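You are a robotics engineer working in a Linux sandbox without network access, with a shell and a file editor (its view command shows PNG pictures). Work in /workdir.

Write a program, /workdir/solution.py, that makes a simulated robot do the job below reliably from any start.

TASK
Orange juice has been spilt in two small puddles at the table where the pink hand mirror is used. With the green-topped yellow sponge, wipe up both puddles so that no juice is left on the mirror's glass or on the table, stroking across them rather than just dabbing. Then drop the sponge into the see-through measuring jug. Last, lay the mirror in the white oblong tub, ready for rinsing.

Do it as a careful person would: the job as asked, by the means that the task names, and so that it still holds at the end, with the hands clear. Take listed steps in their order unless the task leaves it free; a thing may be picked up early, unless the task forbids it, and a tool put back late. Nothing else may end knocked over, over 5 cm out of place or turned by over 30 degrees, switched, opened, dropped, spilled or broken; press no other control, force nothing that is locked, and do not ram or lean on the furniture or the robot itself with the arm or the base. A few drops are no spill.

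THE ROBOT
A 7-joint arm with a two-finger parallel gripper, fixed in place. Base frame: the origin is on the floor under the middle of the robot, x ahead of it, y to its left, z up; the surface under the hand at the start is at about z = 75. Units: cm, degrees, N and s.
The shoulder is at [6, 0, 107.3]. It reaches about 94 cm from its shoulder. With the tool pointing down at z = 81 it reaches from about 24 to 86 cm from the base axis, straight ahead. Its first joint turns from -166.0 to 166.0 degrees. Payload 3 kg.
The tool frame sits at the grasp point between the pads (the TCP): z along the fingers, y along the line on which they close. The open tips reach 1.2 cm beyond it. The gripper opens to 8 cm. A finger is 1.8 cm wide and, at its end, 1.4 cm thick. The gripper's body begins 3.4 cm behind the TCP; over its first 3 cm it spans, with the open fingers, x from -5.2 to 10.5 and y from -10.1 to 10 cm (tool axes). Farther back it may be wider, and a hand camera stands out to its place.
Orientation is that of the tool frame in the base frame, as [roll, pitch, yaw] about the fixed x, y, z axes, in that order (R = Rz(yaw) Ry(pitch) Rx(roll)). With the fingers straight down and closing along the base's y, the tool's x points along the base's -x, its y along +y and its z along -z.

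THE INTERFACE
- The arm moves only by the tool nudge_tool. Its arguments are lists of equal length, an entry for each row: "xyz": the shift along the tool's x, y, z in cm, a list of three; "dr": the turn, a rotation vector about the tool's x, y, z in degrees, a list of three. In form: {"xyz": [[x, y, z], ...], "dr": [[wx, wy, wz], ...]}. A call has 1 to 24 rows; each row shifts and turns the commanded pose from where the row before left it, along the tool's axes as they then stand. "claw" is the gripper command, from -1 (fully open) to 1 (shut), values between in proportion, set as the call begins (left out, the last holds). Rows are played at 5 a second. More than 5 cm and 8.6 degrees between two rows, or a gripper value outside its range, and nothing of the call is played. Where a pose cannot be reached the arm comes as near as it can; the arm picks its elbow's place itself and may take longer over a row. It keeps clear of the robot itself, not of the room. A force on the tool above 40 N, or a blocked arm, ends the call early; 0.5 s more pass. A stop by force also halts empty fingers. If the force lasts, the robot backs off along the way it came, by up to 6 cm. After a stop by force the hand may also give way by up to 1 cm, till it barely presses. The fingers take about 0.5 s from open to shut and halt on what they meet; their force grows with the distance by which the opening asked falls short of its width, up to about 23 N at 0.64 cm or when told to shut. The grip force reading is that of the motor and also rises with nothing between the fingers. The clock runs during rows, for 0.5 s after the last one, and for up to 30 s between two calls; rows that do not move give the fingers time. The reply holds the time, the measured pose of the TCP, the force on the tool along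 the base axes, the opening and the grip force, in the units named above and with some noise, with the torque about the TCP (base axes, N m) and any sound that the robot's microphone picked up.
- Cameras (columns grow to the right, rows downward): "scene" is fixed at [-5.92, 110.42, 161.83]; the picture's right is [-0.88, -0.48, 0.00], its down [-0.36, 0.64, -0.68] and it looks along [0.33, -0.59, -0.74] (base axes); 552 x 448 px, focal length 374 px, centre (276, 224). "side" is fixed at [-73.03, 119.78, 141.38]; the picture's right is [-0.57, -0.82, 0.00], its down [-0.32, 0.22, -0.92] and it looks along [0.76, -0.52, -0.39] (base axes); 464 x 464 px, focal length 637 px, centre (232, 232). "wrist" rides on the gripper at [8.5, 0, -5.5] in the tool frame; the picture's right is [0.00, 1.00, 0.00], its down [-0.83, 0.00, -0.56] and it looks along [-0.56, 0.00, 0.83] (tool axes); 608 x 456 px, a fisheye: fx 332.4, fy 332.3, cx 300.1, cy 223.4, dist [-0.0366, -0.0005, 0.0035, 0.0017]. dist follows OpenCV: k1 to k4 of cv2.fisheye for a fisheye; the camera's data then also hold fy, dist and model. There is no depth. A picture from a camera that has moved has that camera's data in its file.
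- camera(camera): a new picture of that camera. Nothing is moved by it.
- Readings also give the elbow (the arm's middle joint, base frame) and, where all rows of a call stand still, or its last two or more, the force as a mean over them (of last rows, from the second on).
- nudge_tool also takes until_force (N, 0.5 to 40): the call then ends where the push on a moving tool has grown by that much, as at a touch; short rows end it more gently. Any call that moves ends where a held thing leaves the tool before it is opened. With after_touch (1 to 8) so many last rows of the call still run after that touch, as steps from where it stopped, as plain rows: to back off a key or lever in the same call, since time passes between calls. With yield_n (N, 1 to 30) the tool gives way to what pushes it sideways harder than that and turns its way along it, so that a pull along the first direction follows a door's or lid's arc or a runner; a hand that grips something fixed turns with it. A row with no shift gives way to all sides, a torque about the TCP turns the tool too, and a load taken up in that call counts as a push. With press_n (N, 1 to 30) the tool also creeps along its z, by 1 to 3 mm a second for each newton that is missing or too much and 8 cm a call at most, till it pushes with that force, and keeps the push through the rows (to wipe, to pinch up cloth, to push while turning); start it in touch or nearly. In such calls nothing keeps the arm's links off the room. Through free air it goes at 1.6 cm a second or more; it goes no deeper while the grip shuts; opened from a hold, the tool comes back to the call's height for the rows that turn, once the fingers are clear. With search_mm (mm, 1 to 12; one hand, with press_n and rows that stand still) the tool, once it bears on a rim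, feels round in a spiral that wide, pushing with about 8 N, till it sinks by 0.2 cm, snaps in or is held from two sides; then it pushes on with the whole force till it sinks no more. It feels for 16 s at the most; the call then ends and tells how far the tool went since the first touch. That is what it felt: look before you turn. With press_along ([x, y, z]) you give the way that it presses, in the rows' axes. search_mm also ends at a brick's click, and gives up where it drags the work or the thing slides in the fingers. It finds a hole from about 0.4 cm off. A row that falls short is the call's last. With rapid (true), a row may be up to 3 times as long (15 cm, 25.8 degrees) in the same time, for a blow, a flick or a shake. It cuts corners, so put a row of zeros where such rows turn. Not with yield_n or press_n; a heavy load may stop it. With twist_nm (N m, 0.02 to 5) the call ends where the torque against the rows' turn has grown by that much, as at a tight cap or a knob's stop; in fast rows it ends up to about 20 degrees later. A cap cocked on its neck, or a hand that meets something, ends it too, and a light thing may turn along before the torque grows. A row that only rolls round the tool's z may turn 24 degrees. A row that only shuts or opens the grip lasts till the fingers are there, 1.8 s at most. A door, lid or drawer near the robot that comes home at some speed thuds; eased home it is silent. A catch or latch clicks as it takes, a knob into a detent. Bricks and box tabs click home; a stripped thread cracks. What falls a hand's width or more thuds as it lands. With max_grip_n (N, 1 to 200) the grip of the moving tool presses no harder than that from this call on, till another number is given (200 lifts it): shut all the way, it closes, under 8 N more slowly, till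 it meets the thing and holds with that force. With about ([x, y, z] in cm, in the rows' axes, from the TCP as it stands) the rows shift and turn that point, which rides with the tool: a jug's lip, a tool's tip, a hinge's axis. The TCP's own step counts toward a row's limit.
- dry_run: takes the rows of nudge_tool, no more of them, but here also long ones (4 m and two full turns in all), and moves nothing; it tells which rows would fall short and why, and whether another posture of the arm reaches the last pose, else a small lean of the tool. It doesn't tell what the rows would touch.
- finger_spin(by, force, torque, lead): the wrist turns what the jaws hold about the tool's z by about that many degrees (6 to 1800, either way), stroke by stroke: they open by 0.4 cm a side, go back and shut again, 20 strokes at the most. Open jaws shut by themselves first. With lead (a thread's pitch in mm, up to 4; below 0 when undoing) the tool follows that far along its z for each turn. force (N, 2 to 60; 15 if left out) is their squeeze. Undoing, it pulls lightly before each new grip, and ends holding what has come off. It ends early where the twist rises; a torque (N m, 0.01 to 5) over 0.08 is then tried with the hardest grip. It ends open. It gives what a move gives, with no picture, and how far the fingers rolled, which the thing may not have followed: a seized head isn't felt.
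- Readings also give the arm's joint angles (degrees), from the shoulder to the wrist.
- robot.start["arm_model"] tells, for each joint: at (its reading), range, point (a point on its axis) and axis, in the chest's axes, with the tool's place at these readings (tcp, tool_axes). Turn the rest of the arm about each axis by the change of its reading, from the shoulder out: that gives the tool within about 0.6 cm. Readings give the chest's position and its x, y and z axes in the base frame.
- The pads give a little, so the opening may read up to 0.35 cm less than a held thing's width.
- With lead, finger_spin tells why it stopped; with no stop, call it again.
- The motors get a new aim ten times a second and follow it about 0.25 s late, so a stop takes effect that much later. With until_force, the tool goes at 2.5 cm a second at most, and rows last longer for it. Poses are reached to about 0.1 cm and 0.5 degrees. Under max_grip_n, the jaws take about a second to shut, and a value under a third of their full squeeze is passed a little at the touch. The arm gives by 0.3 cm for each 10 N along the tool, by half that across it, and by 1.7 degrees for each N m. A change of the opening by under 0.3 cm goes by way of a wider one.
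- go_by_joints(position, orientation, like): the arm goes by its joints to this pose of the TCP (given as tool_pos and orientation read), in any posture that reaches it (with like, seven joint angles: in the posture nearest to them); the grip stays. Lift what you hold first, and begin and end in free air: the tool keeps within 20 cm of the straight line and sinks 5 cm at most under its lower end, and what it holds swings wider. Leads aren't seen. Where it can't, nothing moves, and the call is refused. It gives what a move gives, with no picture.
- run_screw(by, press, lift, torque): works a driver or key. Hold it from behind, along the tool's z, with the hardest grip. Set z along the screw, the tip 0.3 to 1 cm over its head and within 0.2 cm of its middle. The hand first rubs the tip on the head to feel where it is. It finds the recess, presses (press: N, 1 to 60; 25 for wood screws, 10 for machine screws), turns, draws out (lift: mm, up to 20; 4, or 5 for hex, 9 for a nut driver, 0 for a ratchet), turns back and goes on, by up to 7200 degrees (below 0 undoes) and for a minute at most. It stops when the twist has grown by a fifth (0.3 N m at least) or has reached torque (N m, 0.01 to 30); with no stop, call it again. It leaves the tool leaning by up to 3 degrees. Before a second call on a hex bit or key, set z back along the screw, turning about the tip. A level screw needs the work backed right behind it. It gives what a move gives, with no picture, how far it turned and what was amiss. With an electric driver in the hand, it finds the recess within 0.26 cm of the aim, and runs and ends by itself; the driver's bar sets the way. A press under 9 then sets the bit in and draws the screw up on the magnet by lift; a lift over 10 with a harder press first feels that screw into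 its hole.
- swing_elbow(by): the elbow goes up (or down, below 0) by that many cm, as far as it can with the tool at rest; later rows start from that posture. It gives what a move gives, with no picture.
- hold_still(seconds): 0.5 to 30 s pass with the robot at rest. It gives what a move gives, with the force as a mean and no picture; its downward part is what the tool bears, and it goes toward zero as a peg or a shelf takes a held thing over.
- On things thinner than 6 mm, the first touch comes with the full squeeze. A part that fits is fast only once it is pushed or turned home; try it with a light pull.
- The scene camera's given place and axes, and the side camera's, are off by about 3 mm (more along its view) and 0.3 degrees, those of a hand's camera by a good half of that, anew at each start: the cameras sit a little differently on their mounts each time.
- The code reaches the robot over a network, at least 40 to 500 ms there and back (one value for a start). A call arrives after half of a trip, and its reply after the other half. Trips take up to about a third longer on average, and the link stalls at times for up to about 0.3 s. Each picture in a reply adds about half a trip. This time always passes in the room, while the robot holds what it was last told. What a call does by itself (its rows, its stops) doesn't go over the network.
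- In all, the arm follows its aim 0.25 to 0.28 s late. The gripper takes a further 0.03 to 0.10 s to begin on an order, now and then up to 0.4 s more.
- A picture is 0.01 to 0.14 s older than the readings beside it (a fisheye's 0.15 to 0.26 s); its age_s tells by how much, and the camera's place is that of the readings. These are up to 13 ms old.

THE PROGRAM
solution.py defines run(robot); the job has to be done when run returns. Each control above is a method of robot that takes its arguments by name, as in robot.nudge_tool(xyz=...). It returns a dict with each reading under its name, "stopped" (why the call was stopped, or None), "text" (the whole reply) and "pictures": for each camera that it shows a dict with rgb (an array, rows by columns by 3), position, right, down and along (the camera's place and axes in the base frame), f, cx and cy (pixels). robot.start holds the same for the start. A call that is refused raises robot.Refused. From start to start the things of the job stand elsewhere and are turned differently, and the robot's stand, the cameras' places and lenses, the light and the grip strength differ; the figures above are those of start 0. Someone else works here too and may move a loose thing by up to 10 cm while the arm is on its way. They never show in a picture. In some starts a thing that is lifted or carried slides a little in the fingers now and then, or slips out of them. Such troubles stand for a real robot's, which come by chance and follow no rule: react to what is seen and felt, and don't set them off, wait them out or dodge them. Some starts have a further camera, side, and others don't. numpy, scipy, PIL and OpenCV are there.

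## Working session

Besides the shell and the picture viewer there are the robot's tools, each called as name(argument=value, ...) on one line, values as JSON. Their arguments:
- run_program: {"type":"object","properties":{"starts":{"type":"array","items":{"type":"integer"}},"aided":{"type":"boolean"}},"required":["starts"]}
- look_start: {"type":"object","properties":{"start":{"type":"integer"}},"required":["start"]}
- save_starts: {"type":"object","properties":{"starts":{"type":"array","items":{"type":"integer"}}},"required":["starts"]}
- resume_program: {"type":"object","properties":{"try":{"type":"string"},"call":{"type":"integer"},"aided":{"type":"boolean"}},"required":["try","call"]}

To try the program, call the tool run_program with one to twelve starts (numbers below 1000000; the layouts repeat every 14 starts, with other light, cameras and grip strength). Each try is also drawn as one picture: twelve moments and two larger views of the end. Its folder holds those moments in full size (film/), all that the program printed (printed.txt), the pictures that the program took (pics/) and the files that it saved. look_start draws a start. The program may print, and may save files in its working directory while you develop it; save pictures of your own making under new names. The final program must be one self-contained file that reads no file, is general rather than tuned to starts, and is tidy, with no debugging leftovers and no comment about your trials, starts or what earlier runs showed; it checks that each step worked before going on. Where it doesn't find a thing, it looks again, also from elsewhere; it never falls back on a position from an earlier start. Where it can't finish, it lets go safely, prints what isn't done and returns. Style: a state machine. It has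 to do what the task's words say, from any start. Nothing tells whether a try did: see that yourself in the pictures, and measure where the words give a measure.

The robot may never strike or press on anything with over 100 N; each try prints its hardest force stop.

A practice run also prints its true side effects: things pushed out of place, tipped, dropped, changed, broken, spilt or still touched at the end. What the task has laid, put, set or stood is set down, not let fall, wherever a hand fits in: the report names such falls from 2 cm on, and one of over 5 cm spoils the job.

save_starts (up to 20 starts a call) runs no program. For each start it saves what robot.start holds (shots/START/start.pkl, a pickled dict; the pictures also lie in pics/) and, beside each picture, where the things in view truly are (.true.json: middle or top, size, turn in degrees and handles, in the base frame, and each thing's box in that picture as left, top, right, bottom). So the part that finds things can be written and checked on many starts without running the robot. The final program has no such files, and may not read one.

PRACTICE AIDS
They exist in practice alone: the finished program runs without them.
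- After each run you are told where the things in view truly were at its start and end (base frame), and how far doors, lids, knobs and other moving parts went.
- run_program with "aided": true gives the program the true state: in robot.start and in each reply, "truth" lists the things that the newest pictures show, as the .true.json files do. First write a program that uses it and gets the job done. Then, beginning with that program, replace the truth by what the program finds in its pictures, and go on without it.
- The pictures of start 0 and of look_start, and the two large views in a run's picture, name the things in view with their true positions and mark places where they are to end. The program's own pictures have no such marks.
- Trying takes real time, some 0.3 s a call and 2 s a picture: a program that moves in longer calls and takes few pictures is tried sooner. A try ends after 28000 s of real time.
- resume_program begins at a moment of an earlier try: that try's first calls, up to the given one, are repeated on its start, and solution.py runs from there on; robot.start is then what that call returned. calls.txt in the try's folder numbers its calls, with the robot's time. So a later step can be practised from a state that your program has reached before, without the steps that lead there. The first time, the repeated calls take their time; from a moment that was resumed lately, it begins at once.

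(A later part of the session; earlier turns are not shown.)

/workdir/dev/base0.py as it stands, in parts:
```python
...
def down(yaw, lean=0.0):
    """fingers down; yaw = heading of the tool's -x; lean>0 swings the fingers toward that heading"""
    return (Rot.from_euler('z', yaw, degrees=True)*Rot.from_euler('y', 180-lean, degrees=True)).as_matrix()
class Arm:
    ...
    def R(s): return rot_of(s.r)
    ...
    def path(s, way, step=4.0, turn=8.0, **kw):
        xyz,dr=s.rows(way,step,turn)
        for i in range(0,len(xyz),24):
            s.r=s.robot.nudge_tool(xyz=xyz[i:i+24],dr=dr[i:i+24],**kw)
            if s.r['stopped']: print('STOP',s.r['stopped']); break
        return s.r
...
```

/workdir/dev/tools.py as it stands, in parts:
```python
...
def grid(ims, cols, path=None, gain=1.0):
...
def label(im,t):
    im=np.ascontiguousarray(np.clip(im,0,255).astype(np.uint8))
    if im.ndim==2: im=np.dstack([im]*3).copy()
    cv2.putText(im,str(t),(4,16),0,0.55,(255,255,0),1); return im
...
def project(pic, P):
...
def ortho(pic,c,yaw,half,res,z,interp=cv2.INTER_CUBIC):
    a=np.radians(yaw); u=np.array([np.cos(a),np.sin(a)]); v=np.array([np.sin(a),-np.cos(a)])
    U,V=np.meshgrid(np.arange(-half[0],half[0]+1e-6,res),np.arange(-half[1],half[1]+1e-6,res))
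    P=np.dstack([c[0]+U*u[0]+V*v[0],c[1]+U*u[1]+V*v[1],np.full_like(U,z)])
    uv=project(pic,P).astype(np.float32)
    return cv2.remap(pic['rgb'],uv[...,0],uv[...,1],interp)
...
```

run_program(starts=[0,1,2,3,4,5,6], aided=true)

```text
start 0: the program ran to its end; ended at 38 s after 38 calls; force stops 0; side effects: none; picture: runs/008_start0/film.png
truly, at the start (base frame, cm): sponge middle [26.4, 56.1, 76.6]; measuring jug middle [47.3, 61.1, 82.2], turned -111.0 degrees; hand mirror middle [5.0, 61.5, 75.6], turned -45.0 degrees; soaking tub top [25.3, 85.4, 75.3], turned 129.0 degrees
truly, at the end (base frame, cm): sponge middle [26.4, 56.1, 76.6]; measuring jug middle [47.3, 61.1, 82.2], turned -111.0 degrees; hand mirror middle [5.0, 61.5, 75.6], turned -45.0 degrees; soaking tub top [25.3, 85.4, 75.3], turned 129.0 degrees; soaking tub middle [25.3, 85.4, 78.7], turned 129.0 degrees; lilac hairbrush middle [6.8, 93.0, 76.4], turned 48.0 degrees
truly, parts that move: centre table drawer slides from 0 (shut) to 344 (open) mm: 0 at the start, 0 to 0 on the way, 0 at the end
jug ['out of reach, approached as far as the arm can: row 12 (row 12: the arm is stretched; short by 4.0 cm and 3.0 degrees)']
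jug ['out of reach, approached as far as the arm can: row 5 (row 5: the arm is stretched; short by 1.3 cm and 0.0 degrees)']
{'stopped': None, 'text': 'would fall short: row 1 (row 1: the arm is stretched; short by 21.0 cm and 5.0 degrees; no clear posture reaches the last pose from here)', 'would fall short': 'row 1 (row 1: the arm is stretched; short by 21.0 cm and 5.0 degrees; no clear posture reaches the last pose from here)', 'pictures': {}}
{'stopped': None, 'text': 'every row is in reach', 'every row is in reach': '', 'pictures': {}}

start 1: the program ran to its end; ended at 49 s after 38 calls; force stops 0; side effects: none; picture: runs/008_start1/film.png
truly, at the start (base frame, cm): sponge middle [54.6, 0.6, 76.6]; measuring jug middle [51.5, -17.1, 82.2], turned 160.0 degrees; hand mirror middle [47.0, 30.0, 75.6], turned -90.0 degrees; soaking tub top [72.2, 29.6, 75.3], turned 59.0 degrees
truly, at the end (base frame, cm): sponge middle [54.6, 0.6, 76.6]; measuring jug middle [51.5, -17.1, 82.2], turned 160.0 degrees; hand mirror middle [47.0, 30.0, 75.6], turned -90.0 degrees; soaking tub top [72.2, 29.6, 75.3], turned 59.0 degrees; soaking tub middle [72.2, 29.6, 78.7], turned 59.0 degrees; lilac hairbrush middle [70.6, 51.0, 76.4], turned 3.0 degrees; plastic cup middle [80.5, 60.0, 80.0], turned -90.0 degrees
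truly, parts that move: top right table drawer slides from 0 (shut) to 344 (open) mm: 0 at the start, 0 to 0 on the way, 0 at the end
{'stopped': None, 'text': 'would fall short: row 1 (row 1: the arm is stretched; short by 20.1 cm and 4.0 degrees; no clear posture reaches the last pose from here)', 'would fall short': 'row 1 (row 1: the arm is stretched; short by 20.1 cm and 4.0 degrees; no clear posture reaches the last pose from here)', 'pictures': {}}
{'stopped': None, 'text': 'every row is in reach', 'every row is in reach': '', 'pictures': {}}

start 2: the program ran to its end; ended at 42 s after 38 calls; force stops 0; side effects: none; picture: runs/008_start2/film.png
truly, at the start (base frame, cm): sponge middle [57.4, 13.8, 76.6]; measuring jug middle [41.8, -18.2, 82.2], turned 6.0 degrees; hand mirror middle [42.0, 35.0, 75.6], turned -90.0 degrees; soaking tub top [77.4, 20.1, 75.3], turned 42.0 degrees
truly, at the end (base frame, cm): sponge middle [57.4, 13.8, 76.6]; measuring jug middle [41.8, -18.2, 82.2], turned 6.0 degrees; hand mirror middle [42.0, 35.0, 75.6], turned -90.0 degrees; soaking tub top [77.4, 20.1, 75.3], turned 42.0 degrees; soaking tub middle [77.4, 20.1, 78.7], turned 42.0 degrees; lilac hairbrush middle [65.6, 56.0, 76.4], turned 3.0 degrees
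truly, parts that move: top right table drawer slides from 0 (shut) to 344 (open) mm: 0 at the start, 0 to 0 on the way, 0 at the end; centre table drawer slides from 0 (shut) to 344 (open) mm: 0 at the start, 0 to 0 on the way, 0 at the end
{'stopped': None, 'text': 'would fall short: row 1 (row 1: the arm is stretched; short by 21.0 cm and 5.0 degrees; no clear posture reaches the last pose from here)', 'would fall short': 'row 1 (row 1: the arm is stretched; short by 21.0 cm and 5.0 degrees; no clear posture reaches the last pose from here)', 'pictures': {}}
{'stopped': None, 'text': 'every row is in reach', 'every row is in reach': '', 'pictures': {}}

start 3: the program ran to its end; ended at 39 s after 38 calls; force stops 0; side effects: none; picture: runs/008_start3/film.png
truly, at the start (base frame, cm): sponge middle [30.8, 67.8, 76.6]; measuring jug middle [46.6, 16.4, 82.2], turned -59.0 degrees; hand mirror middle [8.5, 58.0, 75.6], turned -45.0 degrees; soaking tub top [54.8, 64.5, 75.3], turned -136.0 degrees
truly, at the end (base frame, cm): sponge middle [30.8, 67.8, 76.6]; measuring jug middle [46.6, 16.4, 82.2], turned -59.0 degrees; hand mirror middle [8.5, 58.0, 75.6], turned -45.0 degrees; soaking tub top [54.8, 64.5, 75.3], turned -136.0 degrees; soaking tub middle [54.8, 64.5, 78.7], turned -136.0 degrees; flat hair tangle middle [64.5, 51.0, 78.2]; round hair tangle middle [66.7, 54.3, 78.2]; mint hairbrush middle [61.8, 48.0, 76.4], turned 51.0 degrees
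truly, parts that move: top right table drawer slides from 0 (shut) to 344 (open) mm: 0 at the start, 0 to 0 on the way, 0 at the end; centre table drawer slides from 0 (shut) to 344 (open) mm: 0 at the start, 0 to 0 on the way, 0 at the end
{'stopped': None, 'text': 'would fall short: row 1 (row 1: the arm is stretched; short by 21.2 cm and 5.0 degrees; no clear posture reaches the last pose from here)', 'would fall short': 'row 1 (row 1: the arm is stretched; short by 21.2 cm and 5.0 degrees; no clear posture reaches the last pose from here)', 'pictures': {}}
{'stopped': None, 'text': 'every row is in reach', 'every row is in reach': '', 'pictures': {}}

start 4: the program ran to its end; ended at 44 s after 38 calls; force stops 0; side effects: none; picture: runs/008_start4/film.png
truly, at the start (base frame, cm): sponge middle [33.5, 39.2, 76.6]; measuring jug middle [54.7, 26.4, 82.2], turned 143.0 degrees; hand mirror middle [8.5, 58.0, 75.6], turned -45.0 degrees; soaking tub top [46.1, 69.2, 75.3], turned -47.0 degrees
truly, at the end (base frame, cm): sponge middle [33.5, 39.2, 76.6]; measuring jug middle [54.7, 26.4, 82.2], turned 143.0 degrees; hand mirror middle [8.5, 58.0, 75.6], turned -45.0 degrees; soaking tub top [46.1, 69.2, 75.3], turned -47.0 degrees; soaking tub middle [46.1, 69.2, 78.7], turned -47.0 degrees; flat hair tangle middle [64.5, 51.0, 78.2]; round hair tangle middle [66.7, 54.3, 78.2]
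truly, parts that move: top right table drawer slides from 0 (shut) to 344 (open) mm: 0 at the start, 0 to 0 on the way, 0 at the end; centre table drawer slides from 0 (shut) to 344 (open) mm: 0 at the start, 0 to 0 on the way, 0 at the end
{'stopped': None, 'text': 'would fall short: row 1 (row 1: the arm is stretched; short by 21.0 cm and 5.0 degrees; no clear posture reaches the last pose from here)', 'would fall short': 'row 1 (row 1: the arm is stretched; short by 21.0 cm and 5.0 degrees; no clear posture reaches the last pose from here)', 'pictures': {}}
{'stopped': None, 'text': 'every row is in reach', 'every row is in reach': '', 'pictures': {}}

start 5: the program ran to its end; ended at 45 s after 38 calls; force stops 0; side effects: none; picture: runs/008_start5/film.png
truly, at the start (base frame, cm): sponge middle [55.4, 32.6, 76.6]; measuring jug middle [48.8, 3.0, 82.2], turned -34.0 degrees; hand mirror middle [42.0, 40.0, 75.6], turned -90.0 degrees; soaking tub top [84.1, 20.8, 75.3], turned 152.0 degrees
truly, at the end (base frame, cm): sponge middle [55.4, 32.6, 76.6]; measuring jug middle [48.8, 3.0, 82.2], turned -34.0 degrees; hand mirror middle [42.0, 40.0, 75.6], turned -90.0 degrees; soaking tub top [84.1, 20.8, 75.3], turned 152.0 degrees; soaking tub middle [84.1, 20.8, 78.7], turned 152.0 degrees; flat hair tangle middle [76.7, -4.5, 78.2]; round hair tangle middle [80.6, -3.8, 78.2]; mint hairbrush middle [72.6, -4.8, 76.4], turned 6.0 degrees
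truly, parts that move: top right table drawer slides from 0 (shut) to 344 (open) mm: 0 at the start, 0 to 0 on the way, 0 at the end; centre table drawer slides from 0 (shut) to 344 (open) mm: 0 at the start, 0 to 0 on the way, 0 at the end
{'stopped': None, 'text': 'would fall short: row 1 (row 1: the arm is stretched; short by 21.1 cm and 5.0 degrees; no clear posture reaches the last pose from here)', 'would fall short': 'row 1 (row 1: the arm is stretched; short by 21.1 cm and 5.0 degrees; no clear posture reaches the last pose from here)', 'pictures': {}}
{'stopped': None, 'text': 'every row is in reach', 'every row is in reach': '', 'pictures': {}}

start 6: the program ran to its end; ended at 42 s after 38 calls; force stops 0; side effects: none; picture: runs/008_start6/film.png
truly, at the start (base frame, cm): sponge middle [55.5, 21.7, 76.6]; measuring jug middle [34.9, -11.0, 82.2], turned -16.0 degrees; hand mirror middle [40.7, 36.2, 75.6], turned 94.0 degrees; soaking tub top [86.3, 32.5, 75.3], turned 66.0 degrees; flat hair tangle middle [76.7, -9.5, 78.2]; mint hairbrush middle [72.6, -9.8, 76.4], turned 6.0 degrees
truly, at the end (base frame, cm): sponge middle [55.5, 21.7, 76.6]; measuring jug middle [34.9, -11.0, 82.2], turned -16.0 degrees; hand mirror middle [40.7, 36.2, 75.6], turned 94.0 degrees; soaking tub top [86.3, 32.5, 75.3], turned 66.0 degrees; soaking tub middle [86.3, 32.5, 78.7], turned 66.0 degrees; lilac hairbrush middle [65.6, 56.0, 76.4], turned 3.0 degrees; plastic cup middle [75.5, 65.0, 80.0], turned -90.0 degrees
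truly, parts that move: top right table drawer slides from 0 (shut) to 344 (open) mm: 0 at the start, 0 to 0 on the way, 0 at the end; centre table drawer slides from 0 (shut) to 344 (open) mm: 0 at the start, 0 to 0 on the way, 0 at the end
{'stopped': None, 'text': 'would fall short: row 1 (row 1: the arm is stretched; short by 21.0 cm and 5.0 degrees; no clear posture reaches the last pose from here)', 'would fall short': 'row 1 (row 1: the arm is stretched; short by 21.0 cm and 5.0 degrees; no clear posture reaches the last pose from here)', 'pictures': {}}
{'stopped': None, 'text': 'every row is in reach', 'every row is in reach': '', 'pictures': {}}
```

run_program(starts=[7,8,9,10,11,12,13], aided=true)

```text
start 7: the program ran to its end; ended at 43 s after 38 calls; force stops 0; side effects: none; picture: runs/009_start7/film.png
truly, at the start (base frame, cm): sponge middle [31.4, 56.3, 76.6]; measuring jug middle [32.8, 28.8, 82.2], turned 151.0 degrees; hand mirror middle [8.5, 58.0, 75.6], turned -45.0 degrees; soaking tub top [49.0, 72.2, 75.3], turned -85.0 degrees
truly, at the end (base frame, cm): sponge middle [31.4, 56.3, 76.6]; measuring jug middle [32.8, 28.8, 82.2], turned 151.0 degrees; hand mirror middle [8.5, 58.0, 75.6], turned -45.0 degrees; soaking tub top [49.0, 72.2, 75.3], turned -85.0 degrees; soaking tub middle [49.0, 72.2, 78.7], turned -85.0 degrees; flat hair tangle middle [64.5, 51.0, 78.2]; round hair tangle middle [66.7, 54.3, 78.2]; mint hairbrush middle [61.8, 48.0, 76.4], turned 51.0 degrees
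truly, parts that move: top right table drawer slides from 0 (shut) to 344 (open) mm: 0 at the start, 0 to 0 on the way, 0 at the end; centre table drawer slides from 0 (shut) to 344 (open) mm: 0 at the start, 0 to 0 on the way, 0 at the end
{'stopped': None, 'text': 'would fall short: row 1 (row 1: the arm is stretched; short by 21.1 cm and 4.0 degrees; no clear posture reaches the last pose from here)', 'would fall short': 'row 1 (row 1: the arm is stretched; short by 21.1 cm and 4.0 degrees; no clear posture reaches the last pose from here)', 'pictures': {}}
{'stopped': None, 'text': 'every row is in reach', 'every row is in reach': '', 'pictures': {}}

start 8: the program ran to its end; ended at 48 s after 38 calls; force stops 0; side effects: none; picture: runs/009_start8/film.png
truly, at the start (base frame, cm): sponge middle [53.4, 15.6, 76.6]; measuring jug middle [43.0, -4.1, 82.2], turned -177.0 degrees; hand mirror middle [42.0, 35.0, 75.6], turned -90.0 degrees; soaking tub top [69.0, 37.0, 75.3], turned -158.0 degrees
truly, at the end (base frame, cm): sponge middle [53.4, 15.6, 76.6]; measuring jug middle [43.0, -4.1, 82.2], turned -177.0 degrees; hand mirror middle [42.0, 35.0, 75.6], turned -90.0 degrees; soaking tub top [69.0, 37.0, 75.3], turned -158.0 degrees; soaking tub middle [69.0, 37.0, 78.7], turned -158.0 degrees; lilac hairbrush middle [65.6, 56.0, 76.4], turned 3.0 degrees; plastic cup middle [75.5, 65.0, 80.0], turned -90.0 degrees
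truly, parts that move: top right table drawer slides from 0 (shut) to 344 (open) mm: 0 at the start, 0 to 0 on the way, 0 at the end; centre table drawer slides from 0 (shut) to 344 (open) mm: 0 at the start, 0 to 0 on the way, 0 at the end
{'stopped': None, 'text': 'would fall short: row 1 (row 1: the arm is stretched; short by 20.4 cm and 4.0 degrees; no clear posture reaches the last pose from here)', 'would fall short': 'row 1 (row 1: the arm is stretched; short by 20.4 cm and 4.0 degrees; no clear posture reaches the last pose from here)', 'pictures': {}}
{'stopped': None, 'text': 'every row is in reach', 'every row is in reach': '', 'pictures': {}}

start 9: the program ran to its end; ended at 42 s after 38 calls; force stops 0; side effects: none; picture: runs/009_start9/film.png
truly, at the start (base frame, cm): sponge middle [26.1, 66.4, 76.6]; measuring jug middle [50.8, 27.1, 82.2], turned 108.0 degrees; hand mirror middle [8.5, 58.0, 75.6], turned -45.0 degrees; soaking tub top [55.9, 71.3, 75.3], turned 112.0 degrees
truly, at the end (base frame, cm): sponge middle [26.1, 66.4, 76.6]; measuring jug middle [50.8, 27.1, 82.2], turned 108.0 degrees; hand mirror middle [8.5, 58.0, 75.6], turned -45.0 degrees; soaking tub top [55.9, 71.3, 75.3], turned 112.0 degrees; soaking tub middle [55.9, 71.3, 78.7], turned 112.0 degrees; flat hair tangle middle [64.5, 51.0, 78.2]; round hair tangle middle [66.7, 54.3, 78.2]; mint hairbrush middle [61.8, 48.0, 76.4], turned 51.0 degrees
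truly, parts that move: top right table drawer slides from 0 (shut) to 344 (open) mm: 0 at the start, 0 to 0 on the way, 0 at the end; centre table drawer slides from 0 (shut) to 344 (open) mm: 0 at the start, 0 to 0 on the way, 0 at the end
{'stopped': None, 'text': 'would fall short: row 1 (row 1: the arm is stretched; short by 20.9 cm and 4.0 degrees; no clear posture reaches the last pose from here)', 'would fall short': 'row 1 (row 1: the arm is stretched; short by 20.9 cm and 4.0 degrees; no clear posture reaches the last pose from here)', 'pictures': {}}
{'stopped': None, 'text': 'every row is in reach', 'every row is in reach': '', 'pictures': {}}

start 10: the program ran to its end; ended at 38 s after 38 calls; force stops 0; side effects: none; picture: runs/009_start10/film.png
truly, at the start (base frame, cm): sponge middle [54.8, 21.8, 76.6]; measuring jug middle [37.5, -14.5, 82.2], turned 98.0 degrees; hand mirror middle [42.0, 35.0, 75.6], turned -90.0 degrees; soaking tub top [78.8, 18.9, 75.3], turned -7.0 degrees
truly, at the end (base frame, cm): sponge middle [54.8, 21.8, 76.6]; measuring jug middle [37.5, -14.5, 82.2], turned 98.0 degrees; hand mirror middle [42.0, 35.0, 75.6], turned -90.0 degrees; soaking tub top [78.8, 18.9, 75.3], turned -7.0 degrees; soaking tub middle [78.8, 18.9, 78.7], turned -7.0 degrees; lilac hairbrush middle [65.6, 56.0, 76.4], turned 3.0 degrees
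truly, parts that move: top right table drawer slides from 0 (shut) to 344 (open) mm: 0 at the start, 0 to 0 on the way, 0 at the end; centre table drawer slides from 0 (shut) to 344 (open) mm: 0 at the start, 0 to 0 on the way, 0 at the end
{'stopped': None, 'text': 'would fall short: row 1 (row 1: the arm is stretched; short by 21.0 cm and 5.0 degrees; no clear posture reaches the last pose from here)', 'would fall short': 'row 1 (row 1: the arm is stretched; short by 21.0 cm and 5.0 degrees; no clear posture reaches the last pose from here)', 'pictures': {}}
{'stopped': None, 'text': 'every row is in reach', 'every row is in reach': '', 'pictures': {}}

start 11: the program ran to its end; ended at 47 s after 38 calls; force stops 0; side effects: none; picture: runs/009_start11/film.png
truly, at the start (base frame, cm): sponge middle [35.9, 68.0, 76.6]; measuring jug middle [41.9, 15.4, 82.2], turned -163.0 degrees; hand mirror middle [12.0, 54.4, 75.6], turned -45.0 degrees; soaking tub top [52.2, 55.0, 75.3], turned 62.0 degrees
truly, at the end (base frame, cm): sponge middle [35.9, 68.0, 76.6]; measuring jug middle [41.9, 15.4, 82.2], turned -163.0 degrees; hand mirror middle [12.0, 54.4, 75.6], turned -45.0 degrees; soaking tub top [52.2, 55.0, 75.3], turned 62.0 degrees; soaking tub middle [52.2, 55.0, 78.7], turned 62.0 degrees; flat hair tangle middle [68.0, 47.5, 78.2]; round hair tangle middle [70.3, 50.7, 78.2]; mint hairbrush middle [65.3, 44.4, 76.4], turned 51.0 degrees
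truly, parts that move: top right table drawer slides from 0 (shut) to 344 (open) mm: 0 at the start, 0 to 0 on the way, 0 at the end; centre table drawer slides from 0 (shut) to 344 (open) mm: 0 at the start, 0 to 0 on the way, 0 at the end
{'stopped': None, 'text': 'would fall short: row 1 (row 1: the arm is stretched; short by 20.0 cm and 4.0 degrees; no clear posture reaches the last pose from here)', 'would fall short': 'row 1 (row 1: the arm is stretched; short by 20.0 cm and 4.0 degrees; no clear posture reaches the last pose from here)', 'pictures': {}}
{'stopped': None, 'text': 'every row is in reach', 'every row is in reach': '', 'pictures': {}}

start 12: the program ran to its end; ended at 55 s after 38 calls; force stops 0; side effects: none; picture: runs/009_start12/film.png
truly, at the start (base frame, cm): sponge middle [32.2, 60.2, 76.6]; measuring jug middle [32.6, 30.0, 82.2], turned 43.0 degrees; hand mirror middle [4.3, 63.0, 75.6], turned 40.0 degrees; soaking tub top [41.4, 82.0, 75.3], turned -136.0 degrees
truly, at the end (base frame, cm): sponge middle [32.2, 60.2, 76.6]; measuring jug middle [32.6, 30.0, 82.2], turned 43.0 degrees; hand mirror middle [4.3, 63.0, 75.6], turned 40.0 degrees; soaking tub top [41.4, 82.0, 75.3], turned -136.0 degrees; soaking tub middle [41.4, 82.0, 78.7], turned -136.0 degrees; lilac hairbrush middle [6.7, 93.0, 76.4], turned 48.0 degrees
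truly, parts that move: top right table drawer slides from 0 (shut) to 344 (open) mm: 0 at the start, 0 to 0 on the way, 0 at the end; centre table drawer slides from 0 (shut) to 344 (open) mm: 0 at the start, 0 to 0 on the way, 0 at the end
{'stopped': None, 'text': 'would fall short: row 1 (row 1: the arm is stretched; short by 21.1 cm and 5.0 degrees; no clear posture reaches the last pose from here)', 'would fall short': 'row 1 (row 1: the arm is stretched; short by 21.1 cm and 5.0 degrees; no clear posture reaches the last pose from here)', 'pictures': {}}
{'stopped': None, 'text': 'every row is in reach', 'every row is in reach': '', 'pictures': {}}

start 13: the program ran to its end; ended at 44 s after 38 calls; force stops 0; side effects: none; picture: runs/009_start13/film.png
truly, at the start (base frame, cm): sponge middle [30.9, 53.4, 76.6]; measuring jug middle [38.4, 23.6, 82.2], turned -79.0 degrees; hand mirror middle [9.3, 59.3, 75.6], turned 146.0 degrees; soaking tub top [46.1, 66.2, 75.3], turned -62.0 degrees
truly, at the end (base frame, cm): sponge middle [30.9, 53.4, 76.6]; measuring jug middle [38.4, 23.6, 82.2], turned -79.0 degrees; hand mirror middle [9.3, 59.3, 75.6], turned 146.0 degrees; soaking tub top [46.1, 66.2, 75.3], turned -62.0 degrees; soaking tub middle [46.1, 66.2, 78.7], turned -62.0 degrees; flat hair tangle middle [64.5, 51.0, 78.2]; round hair tangle middle [66.7, 54.3, 78.2]; mint hairbrush middle [61.8, 48.0, 76.4], turned 51.0 degrees
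truly, parts that move: top right table drawer slides from 0 (shut) to 344 (open) mm: 0 at the start, 0 to 0 on the way, 0 at the end; centre table drawer slides from 0 (shut) to 344 (open) mm: 0 at the start, 0 to 0 on the way, 0 at the end
{'stopped': None, 'text': 'would fall short: row 1 (row 1: the arm is stretched; short by 21.0 cm and 5.0 degrees; no clear posture reaches the last pose from here)', 'would fall short': 'row 1 (row 1: the arm is stretched; short by 21.0 cm and 5.0 degrees; no clear posture reaches the last pose from here)', 'pictures': {}}
{'stopped': None, 'text': 'every row is in reach', 'every row is in reach': '', 'pictures': {}}
```

```bash
cd /workdir; python3 - <<'E'
import sys; sys.path.insert(0,'dev')
from tools import *
ims=[]
for f in sorted(glob.glob('runs/00[89]_start*/d.pkl'),key=lambda f:int(f.split('start')[1].split('/')[0])):
    D=pickle.load(open(f,'rb')); j=[o for o in D['truth'] if o['name']=='measuring jug'][0]
    y=np.radians(j['yaw']); c=np.array(j['centre'][:2])-1.35*np.array([np.cos(y),np.sin(y)])
    J=[p for n,p,_,_ in D['pics'] if n=='jug']
    S=[p for n,p,_,_ in D['pics'] if n=='survey']
    s=min(S,key=lambda p:np.linalg.norm(p['position'][:2]-c))
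    for p in (J[0],s):
        o=ortho(p,c,j['yaw'],(13,13),0.1,75.5).astype(float); o=(o-o.mean())*40/o.std()+128
        ims.append(label(o,f.split('_')[1][:-6]))
grid(ims,7,'tmp/a.png')
E
```

```text
(no output)
```

View /workdir/tmp/a.png

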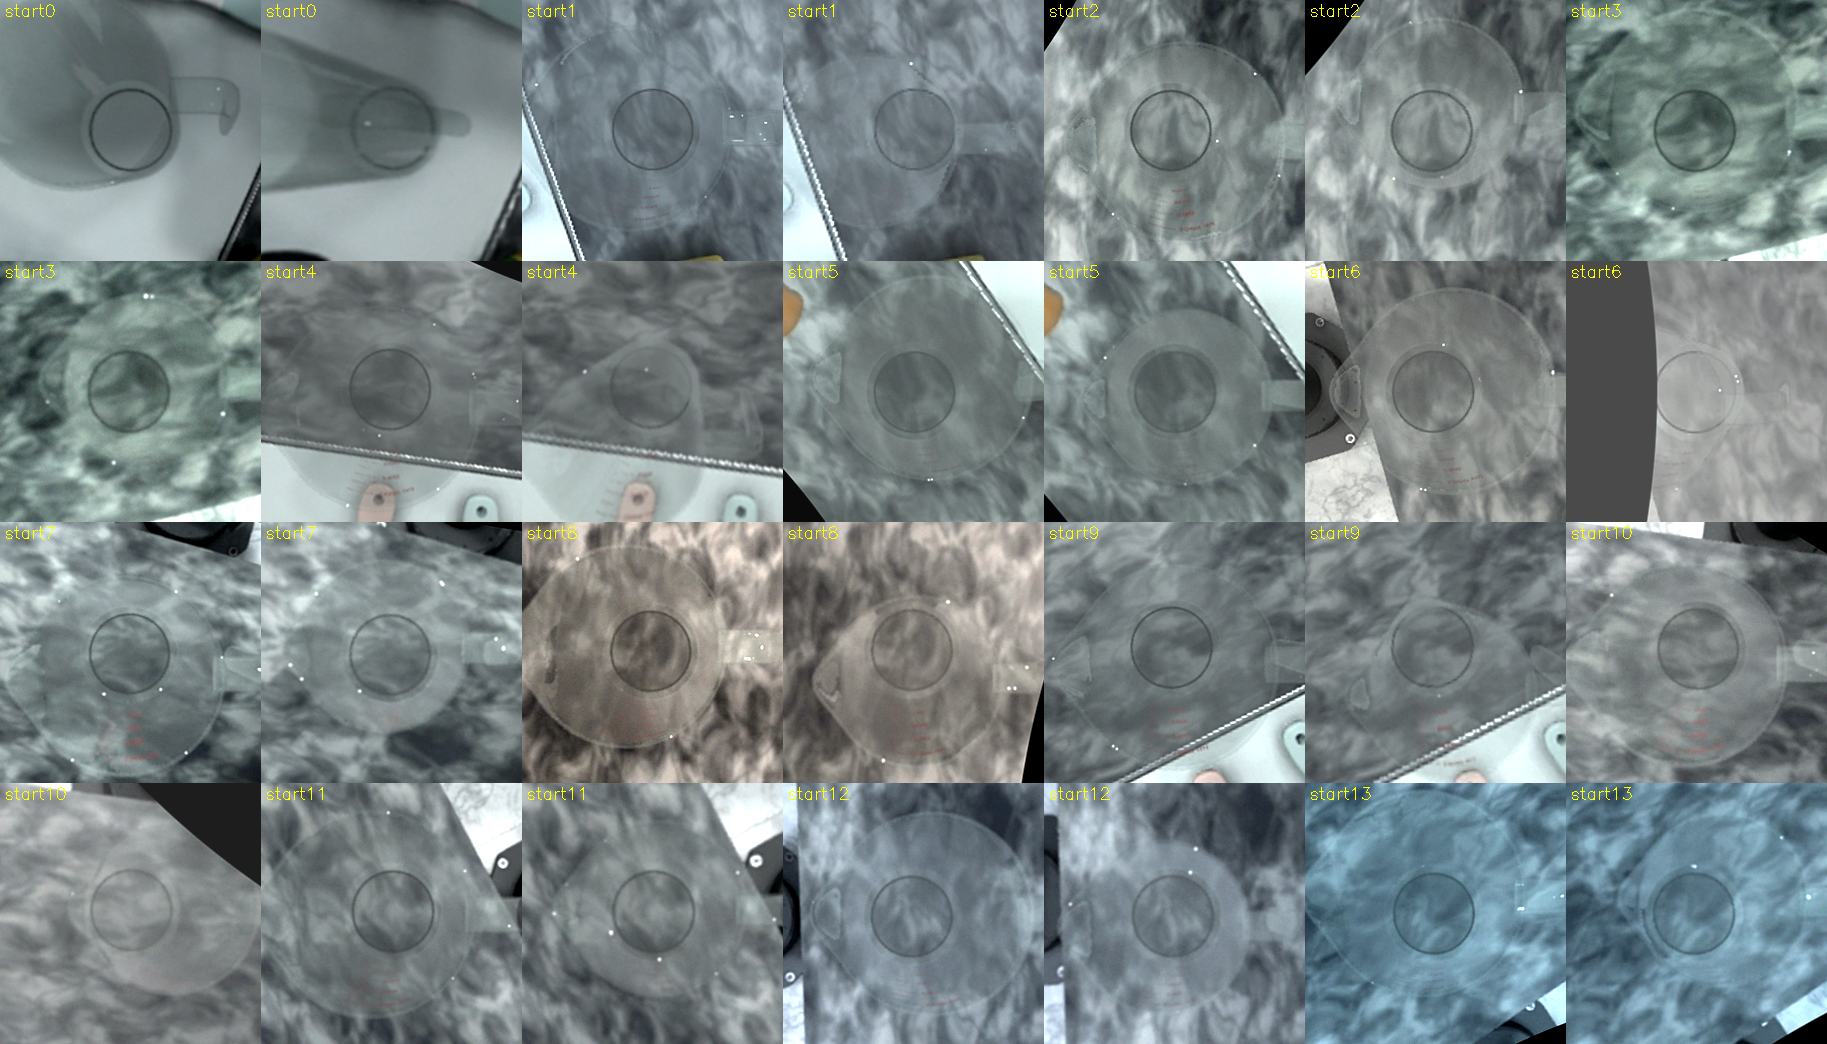

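```bash
cd /workdir; cat >> dev/tools.py <<'E'
def datasets(pat='runs/00[89]_start*/d.pkl'):
    for f in sorted(glob.glob(pat),key=lambda f:int(f.split('start')[1].split('/')[0])):
        D=pickle.load(open(f,'rb')); D['n']=int(f.split('start')[1].split('/')[0])
        T={o['name']:o for o in D['truth']}
        j=T['measuring jug']; y=np.radians(j['yaw']); D['jug']=np.array(j['centre'][:2])-1.35*np.array([np.cos(y),np.sin(y)]); D['jugyaw']=j['yaw']
        t=[o for o in D['truth'] if o['name']=='soaking tub' and 'top' in o][0]; D['tub']=np.array([*t['top'][:2],t['yaw']])
        m=T['hand mirror']; D['mirror']=np.array([*m['centre'][:2],m['yaw']])
        s=T['sponge']; k=np.array(s['corners'])[:,:2]; e=max([k[1]-k[0],k[2]-k[1]],key=np.linalg.norm); D['sponge']=np.array([*s['centre'][:2],np.degrees(np.arctan2(e[1],e[0]))])
        D['by']={}
        for n,p,_,_ in D['pics']: D['by'].setdefault(n,[]).append(p)
        yield D
E
python3 - <<'E'
import sys; sys.path.insert(0,'dev')
from tools import *
ims=[]
for D in datasets():
    c=D['tub']
    s=min(D['by']['survey'],key=lambda p:np.linalg.norm(p['position'][:2]-c[:2]))
    for p in (D['by']['tub'][0],s):
        o=ortho(p,c[:2],c[2],(18,12),0.12,82.5).astype(float); o=(o-np.median(o))*3+150
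        ims.append(label(o,D['n']))
grid(ims,6,'tmp/a.png')
E
```

```text
(no output)
```

View /workdir/tmp/a.png

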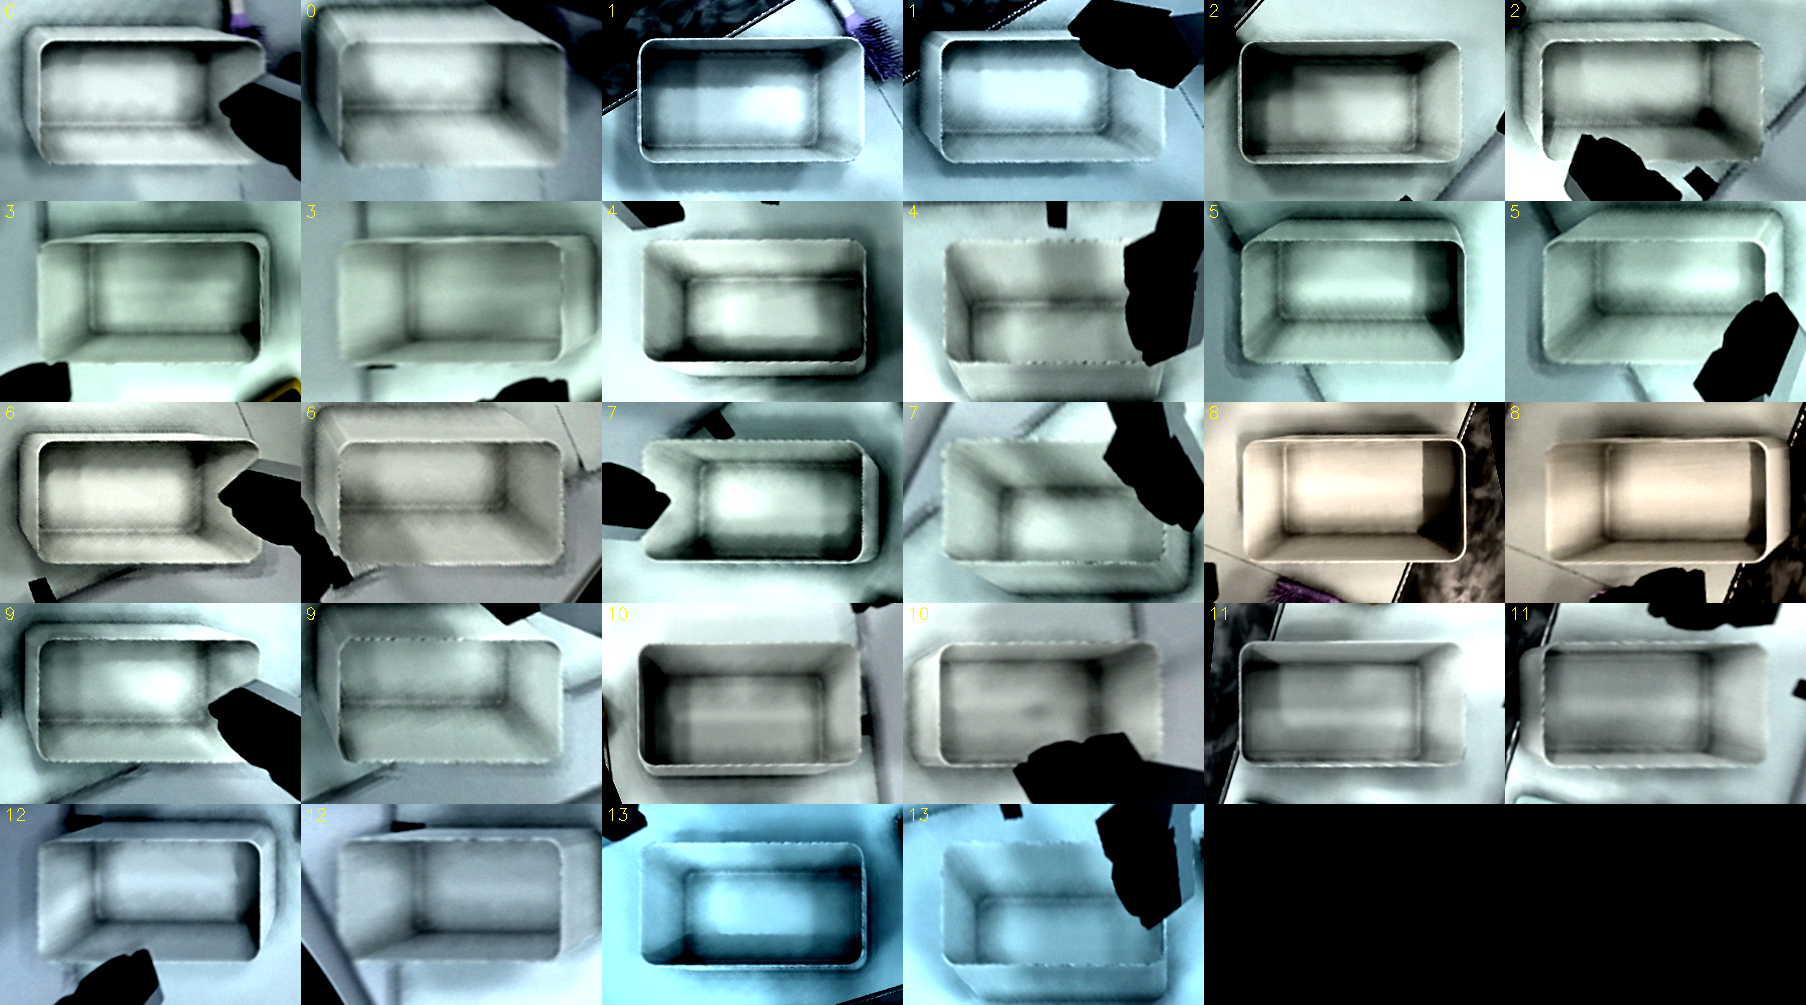

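```bash
cd /workdir; cat > tmp/clear.py <<'E'
import sys; sys.path.insert(0,'dev')
from tools import *
from base0 import down, Rot
def box(x,y,z,s=1.0):
    g=[np.linspace(a,b,max(2,int(np.ceil((b-a)/s))+1)) for a,b in (x,y,z)]
    return np.stack(np.meshgrid(*g),-1).reshape(-1,3)
def hand(w):
    return np.vstack([box((-2.3,2.3),(-10.1,10.1),(-6,-3.4)),box((-3.1,3.1),(-10.1,10.1),(-11,-6),2),box((7.3,11),(-1.5,1.5),(-8.5,-4.7)),box((-5.3,-3),(-2.5,2.5),(-8.2,-4.4)),
      box((-.9,.9),(w/2,w/2+1.4),(-1,1.2)),box((-.9,.9),(-w/2-1.4,-w/2),(-1,1.2)),box((-1,1),(w/2+1,w/2+2.7),(-3.4,-1.5)),box((-1,1),(-w/2-2.7,-w/2-1),(-3.4,-1.5))])
def tubd(P,t):
    a=np.radians(t[2]); d=P[:,:2]-t[:2]; u=np.abs(d@[np.cos(a),np.sin(a)])-11.5; v=np.abs(d@[-np.sin(a),np.cos(a)])-5.5
    h=np.hypot(np.maximum(u,0),np.maximum(v,0))+np.minimum(np.maximum(u,v),0)-2; z=P[:,2]-82.5
    return (np.hypot(np.maximum(h,0),np.maximum(z,0))+np.minimum(np.maximum(h,z),0)).min()
def jugd(P,j,r):
    h=np.linalg.norm(P[:,:2]-j,axis=1)-r; z=P[:,2]-89.5
    return (np.hypot(np.maximum(h,0),np.maximum(z,0))+np.minimum(np.maximum(h,z),0)).min()
for D in datasets():
    s=D['sponge']; az=np.degrees(np.arctan2(s[1],s[0]-6)); out=[]
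    for f in (0,180):
        yaw=az+(s[2]-az+90)%180-90+f; R=down(yaw); P=np.array([s[0],s[1],77.2])+hand(8)@R.T
        out.append(f'rel {(az-yaw+225)%360-225:5.0f} tub {tubd(P,D["tub"]):5.1f} jug6 {jugd(P,D["jug"],6):5.1f} jug10 {jugd(P,D["jug"],10):5.1f}')
    print(D['n'],' | '.join(out))
E
python3 tmp/clear.py
```

```text
0 rel    55 tub   4.6 jug6  11.0 jug10   7.0 | rel  -125 tub   4.6 jug6   5.3 jug10   1.3
1 rel   -79 tub  14.2 jug6   1.2 jug10  -2.8 | rel   101 tub   9.6 jug6   6.9 jug10   2.9
2 rel   -76 tub  -1.9 jug6  20.3 jug10  16.3 | rel   104 tub  -1.9 jug6  23.6 jug10  19.6
3 rel    -6 tub   1.6 jug6  36.5 jug10  32.5 | rel  -186 tub   1.6 jug6  39.2 jug10  35.2
4 rel    12 tub  16.9 jug6   9.6 jug10   5.6 | rel  -168 tub  11.2 jug6   9.6 jug10   5.6
5 rel    43 tub  11.6 jug6  13.6 jug10   9.6 | rel  -137 tub   6.5 jug6  13.6 jug10   9.6
6 rel   -81 tub   9.0 jug6  23.7 jug10  19.7 | rel    99 tub   9.0 jug6  23.7 jug10  19.7
7 rel    81 tub   5.0 jug6  11.7 jug10   7.7 | rel   -99 tub   3.9 jug6  11.7 jug10   7.7
8 rel    36 tub   1.5 jug6   5.3 jug10   1.3 | rel  -144 tub   1.5 jug6   5.3 jug10   1.3
9 rel   -59 tub  11.4 jug6  30.6 jug10  26.6 | rel   121 tub  11.4 jug6  36.1 jug10  32.1
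10 rel   -19 tub   1.2 jug6  24.7 jug10  20.7 | rel  -199 tub   1.2 jug6  29.5 jug10  25.5
11 rel    27 tub   2.6 jug6  36.6 jug10  32.6 | rel  -153 tub   2.6 jug6  36.6 jug10  32.6
12 rel   -62 tub   0.4 jug6  16.5 jug10  12.5 | rel   118 tub   0.4 jug6  17.0 jug10  13.0
13 rel   -52 tub   1.8 jug6  12.3 jug10   8.3 | rel   128 tub   1.8 jug6  17.7 jug10  13.7
```

```bash
cd /workdir; cat > tmp/col.py <<'E'
import sys; sys.path.insert(0,'dev')
from tools import *
def wb(rgb):
    f=rgb.astype(np.float32); g=f.mean(2); m=(g>25)&(f.max(2)<245)
    k=np.median(f[m]/g[m][:,None],0); return f/k,k
S={}
for D in datasets():
    m=D['mirror']; u=np.array([np.cos(np.radians(m[2])),np.sin(np.radians(m[2]))])
    pts={'green':[*D['sponge'][:2],78.2],'pink':[*(m[:2]-7*u),76.1],'juice':[*(m[:2]+6*u),76.1]}
    for kind,ps in list(D['by'].items())+[(k,[p]) for k,p in D['start'].items() if k!='wrist']:
        for p in ps:
            f,k=wb(p['rgb']); hsv=cv2.cvtColor(cv2.blur(f,(2,2))/255,cv2.COLOR_RGB2HSV)
            for n,P in pts.items():
                x,y=project(p,P).round().astype(int)
                if 30<x<f.shape[1]-30 and 5<y<(300 if 'dist' in p else 440): S.setdefault((n,'wrist' if 'dist' in p else 'fixed'),[]).append([*hsv[y,x],np.median(f)/255])
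for k,v in S.items():
    v=np.array(v); v[:,0]=(v[:,0]+60)%360-60; print(k,len(v)); print(np.percentile(v,[0,3,50,97,100],axis=0).round(2).T)
E
python3 tmp/col.py
```

```text
('green', 'wrist') 117
[[127.65 128.72 132.13 137.32 138.02]
 [  0.39   0.4    0.43   0.47   0.5 ]
 [  0.14   0.15   0.19   0.26   0.29]
 [  0.22   0.25   0.32   0.47   0.53]]
('juice', 'wrist') 98
[[25.15 26.15 27.26 28.54 29.32]
 [ 0.31  0.42  0.56  0.58  0.6 ]
 [ 0.31  0.32  0.37  0.47  0.51]
 [ 0.22  0.25  0.31  0.42  0.43]]
('pink', 'wrist') 83
[[-18.14 -17.47 -15.45 -13.41  -9.01]
 [  0.14   0.18   0.37   0.38   0.39]
 [  0.38   0.41   0.46   0.67   0.91]
 [  0.23   0.25   0.31   0.44   0.53]]
('green', 'fixed') 28
[[123.64 126.11 131.06 133.94 134.04]
 [  0.27   0.37   0.42   0.43   0.44]
 [  0.16   0.17   0.2    0.24   0.26]
 [  0.29   0.29   0.33   0.4    0.45]]
('pink', 'fixed') 28
[[-20.54 -17.96 -14.25  -4.65  22.48]
 [  0.03   0.17   0.36   0.38   0.38]
 [  0.19   0.31   0.45   0.56   0.56]
 [  0.29   0.29   0.33   0.4    0.45]]
('juice', 'fixed') 28
[[23.98 24.9  27.13 27.96 28.  ]
 [ 0.16  0.3   0.54  0.57  0.58]
 [ 0.31  0.32  0.38  0.46  0.48]
 [ 0.29  0.29  0.33  0.4   0.45]]
```

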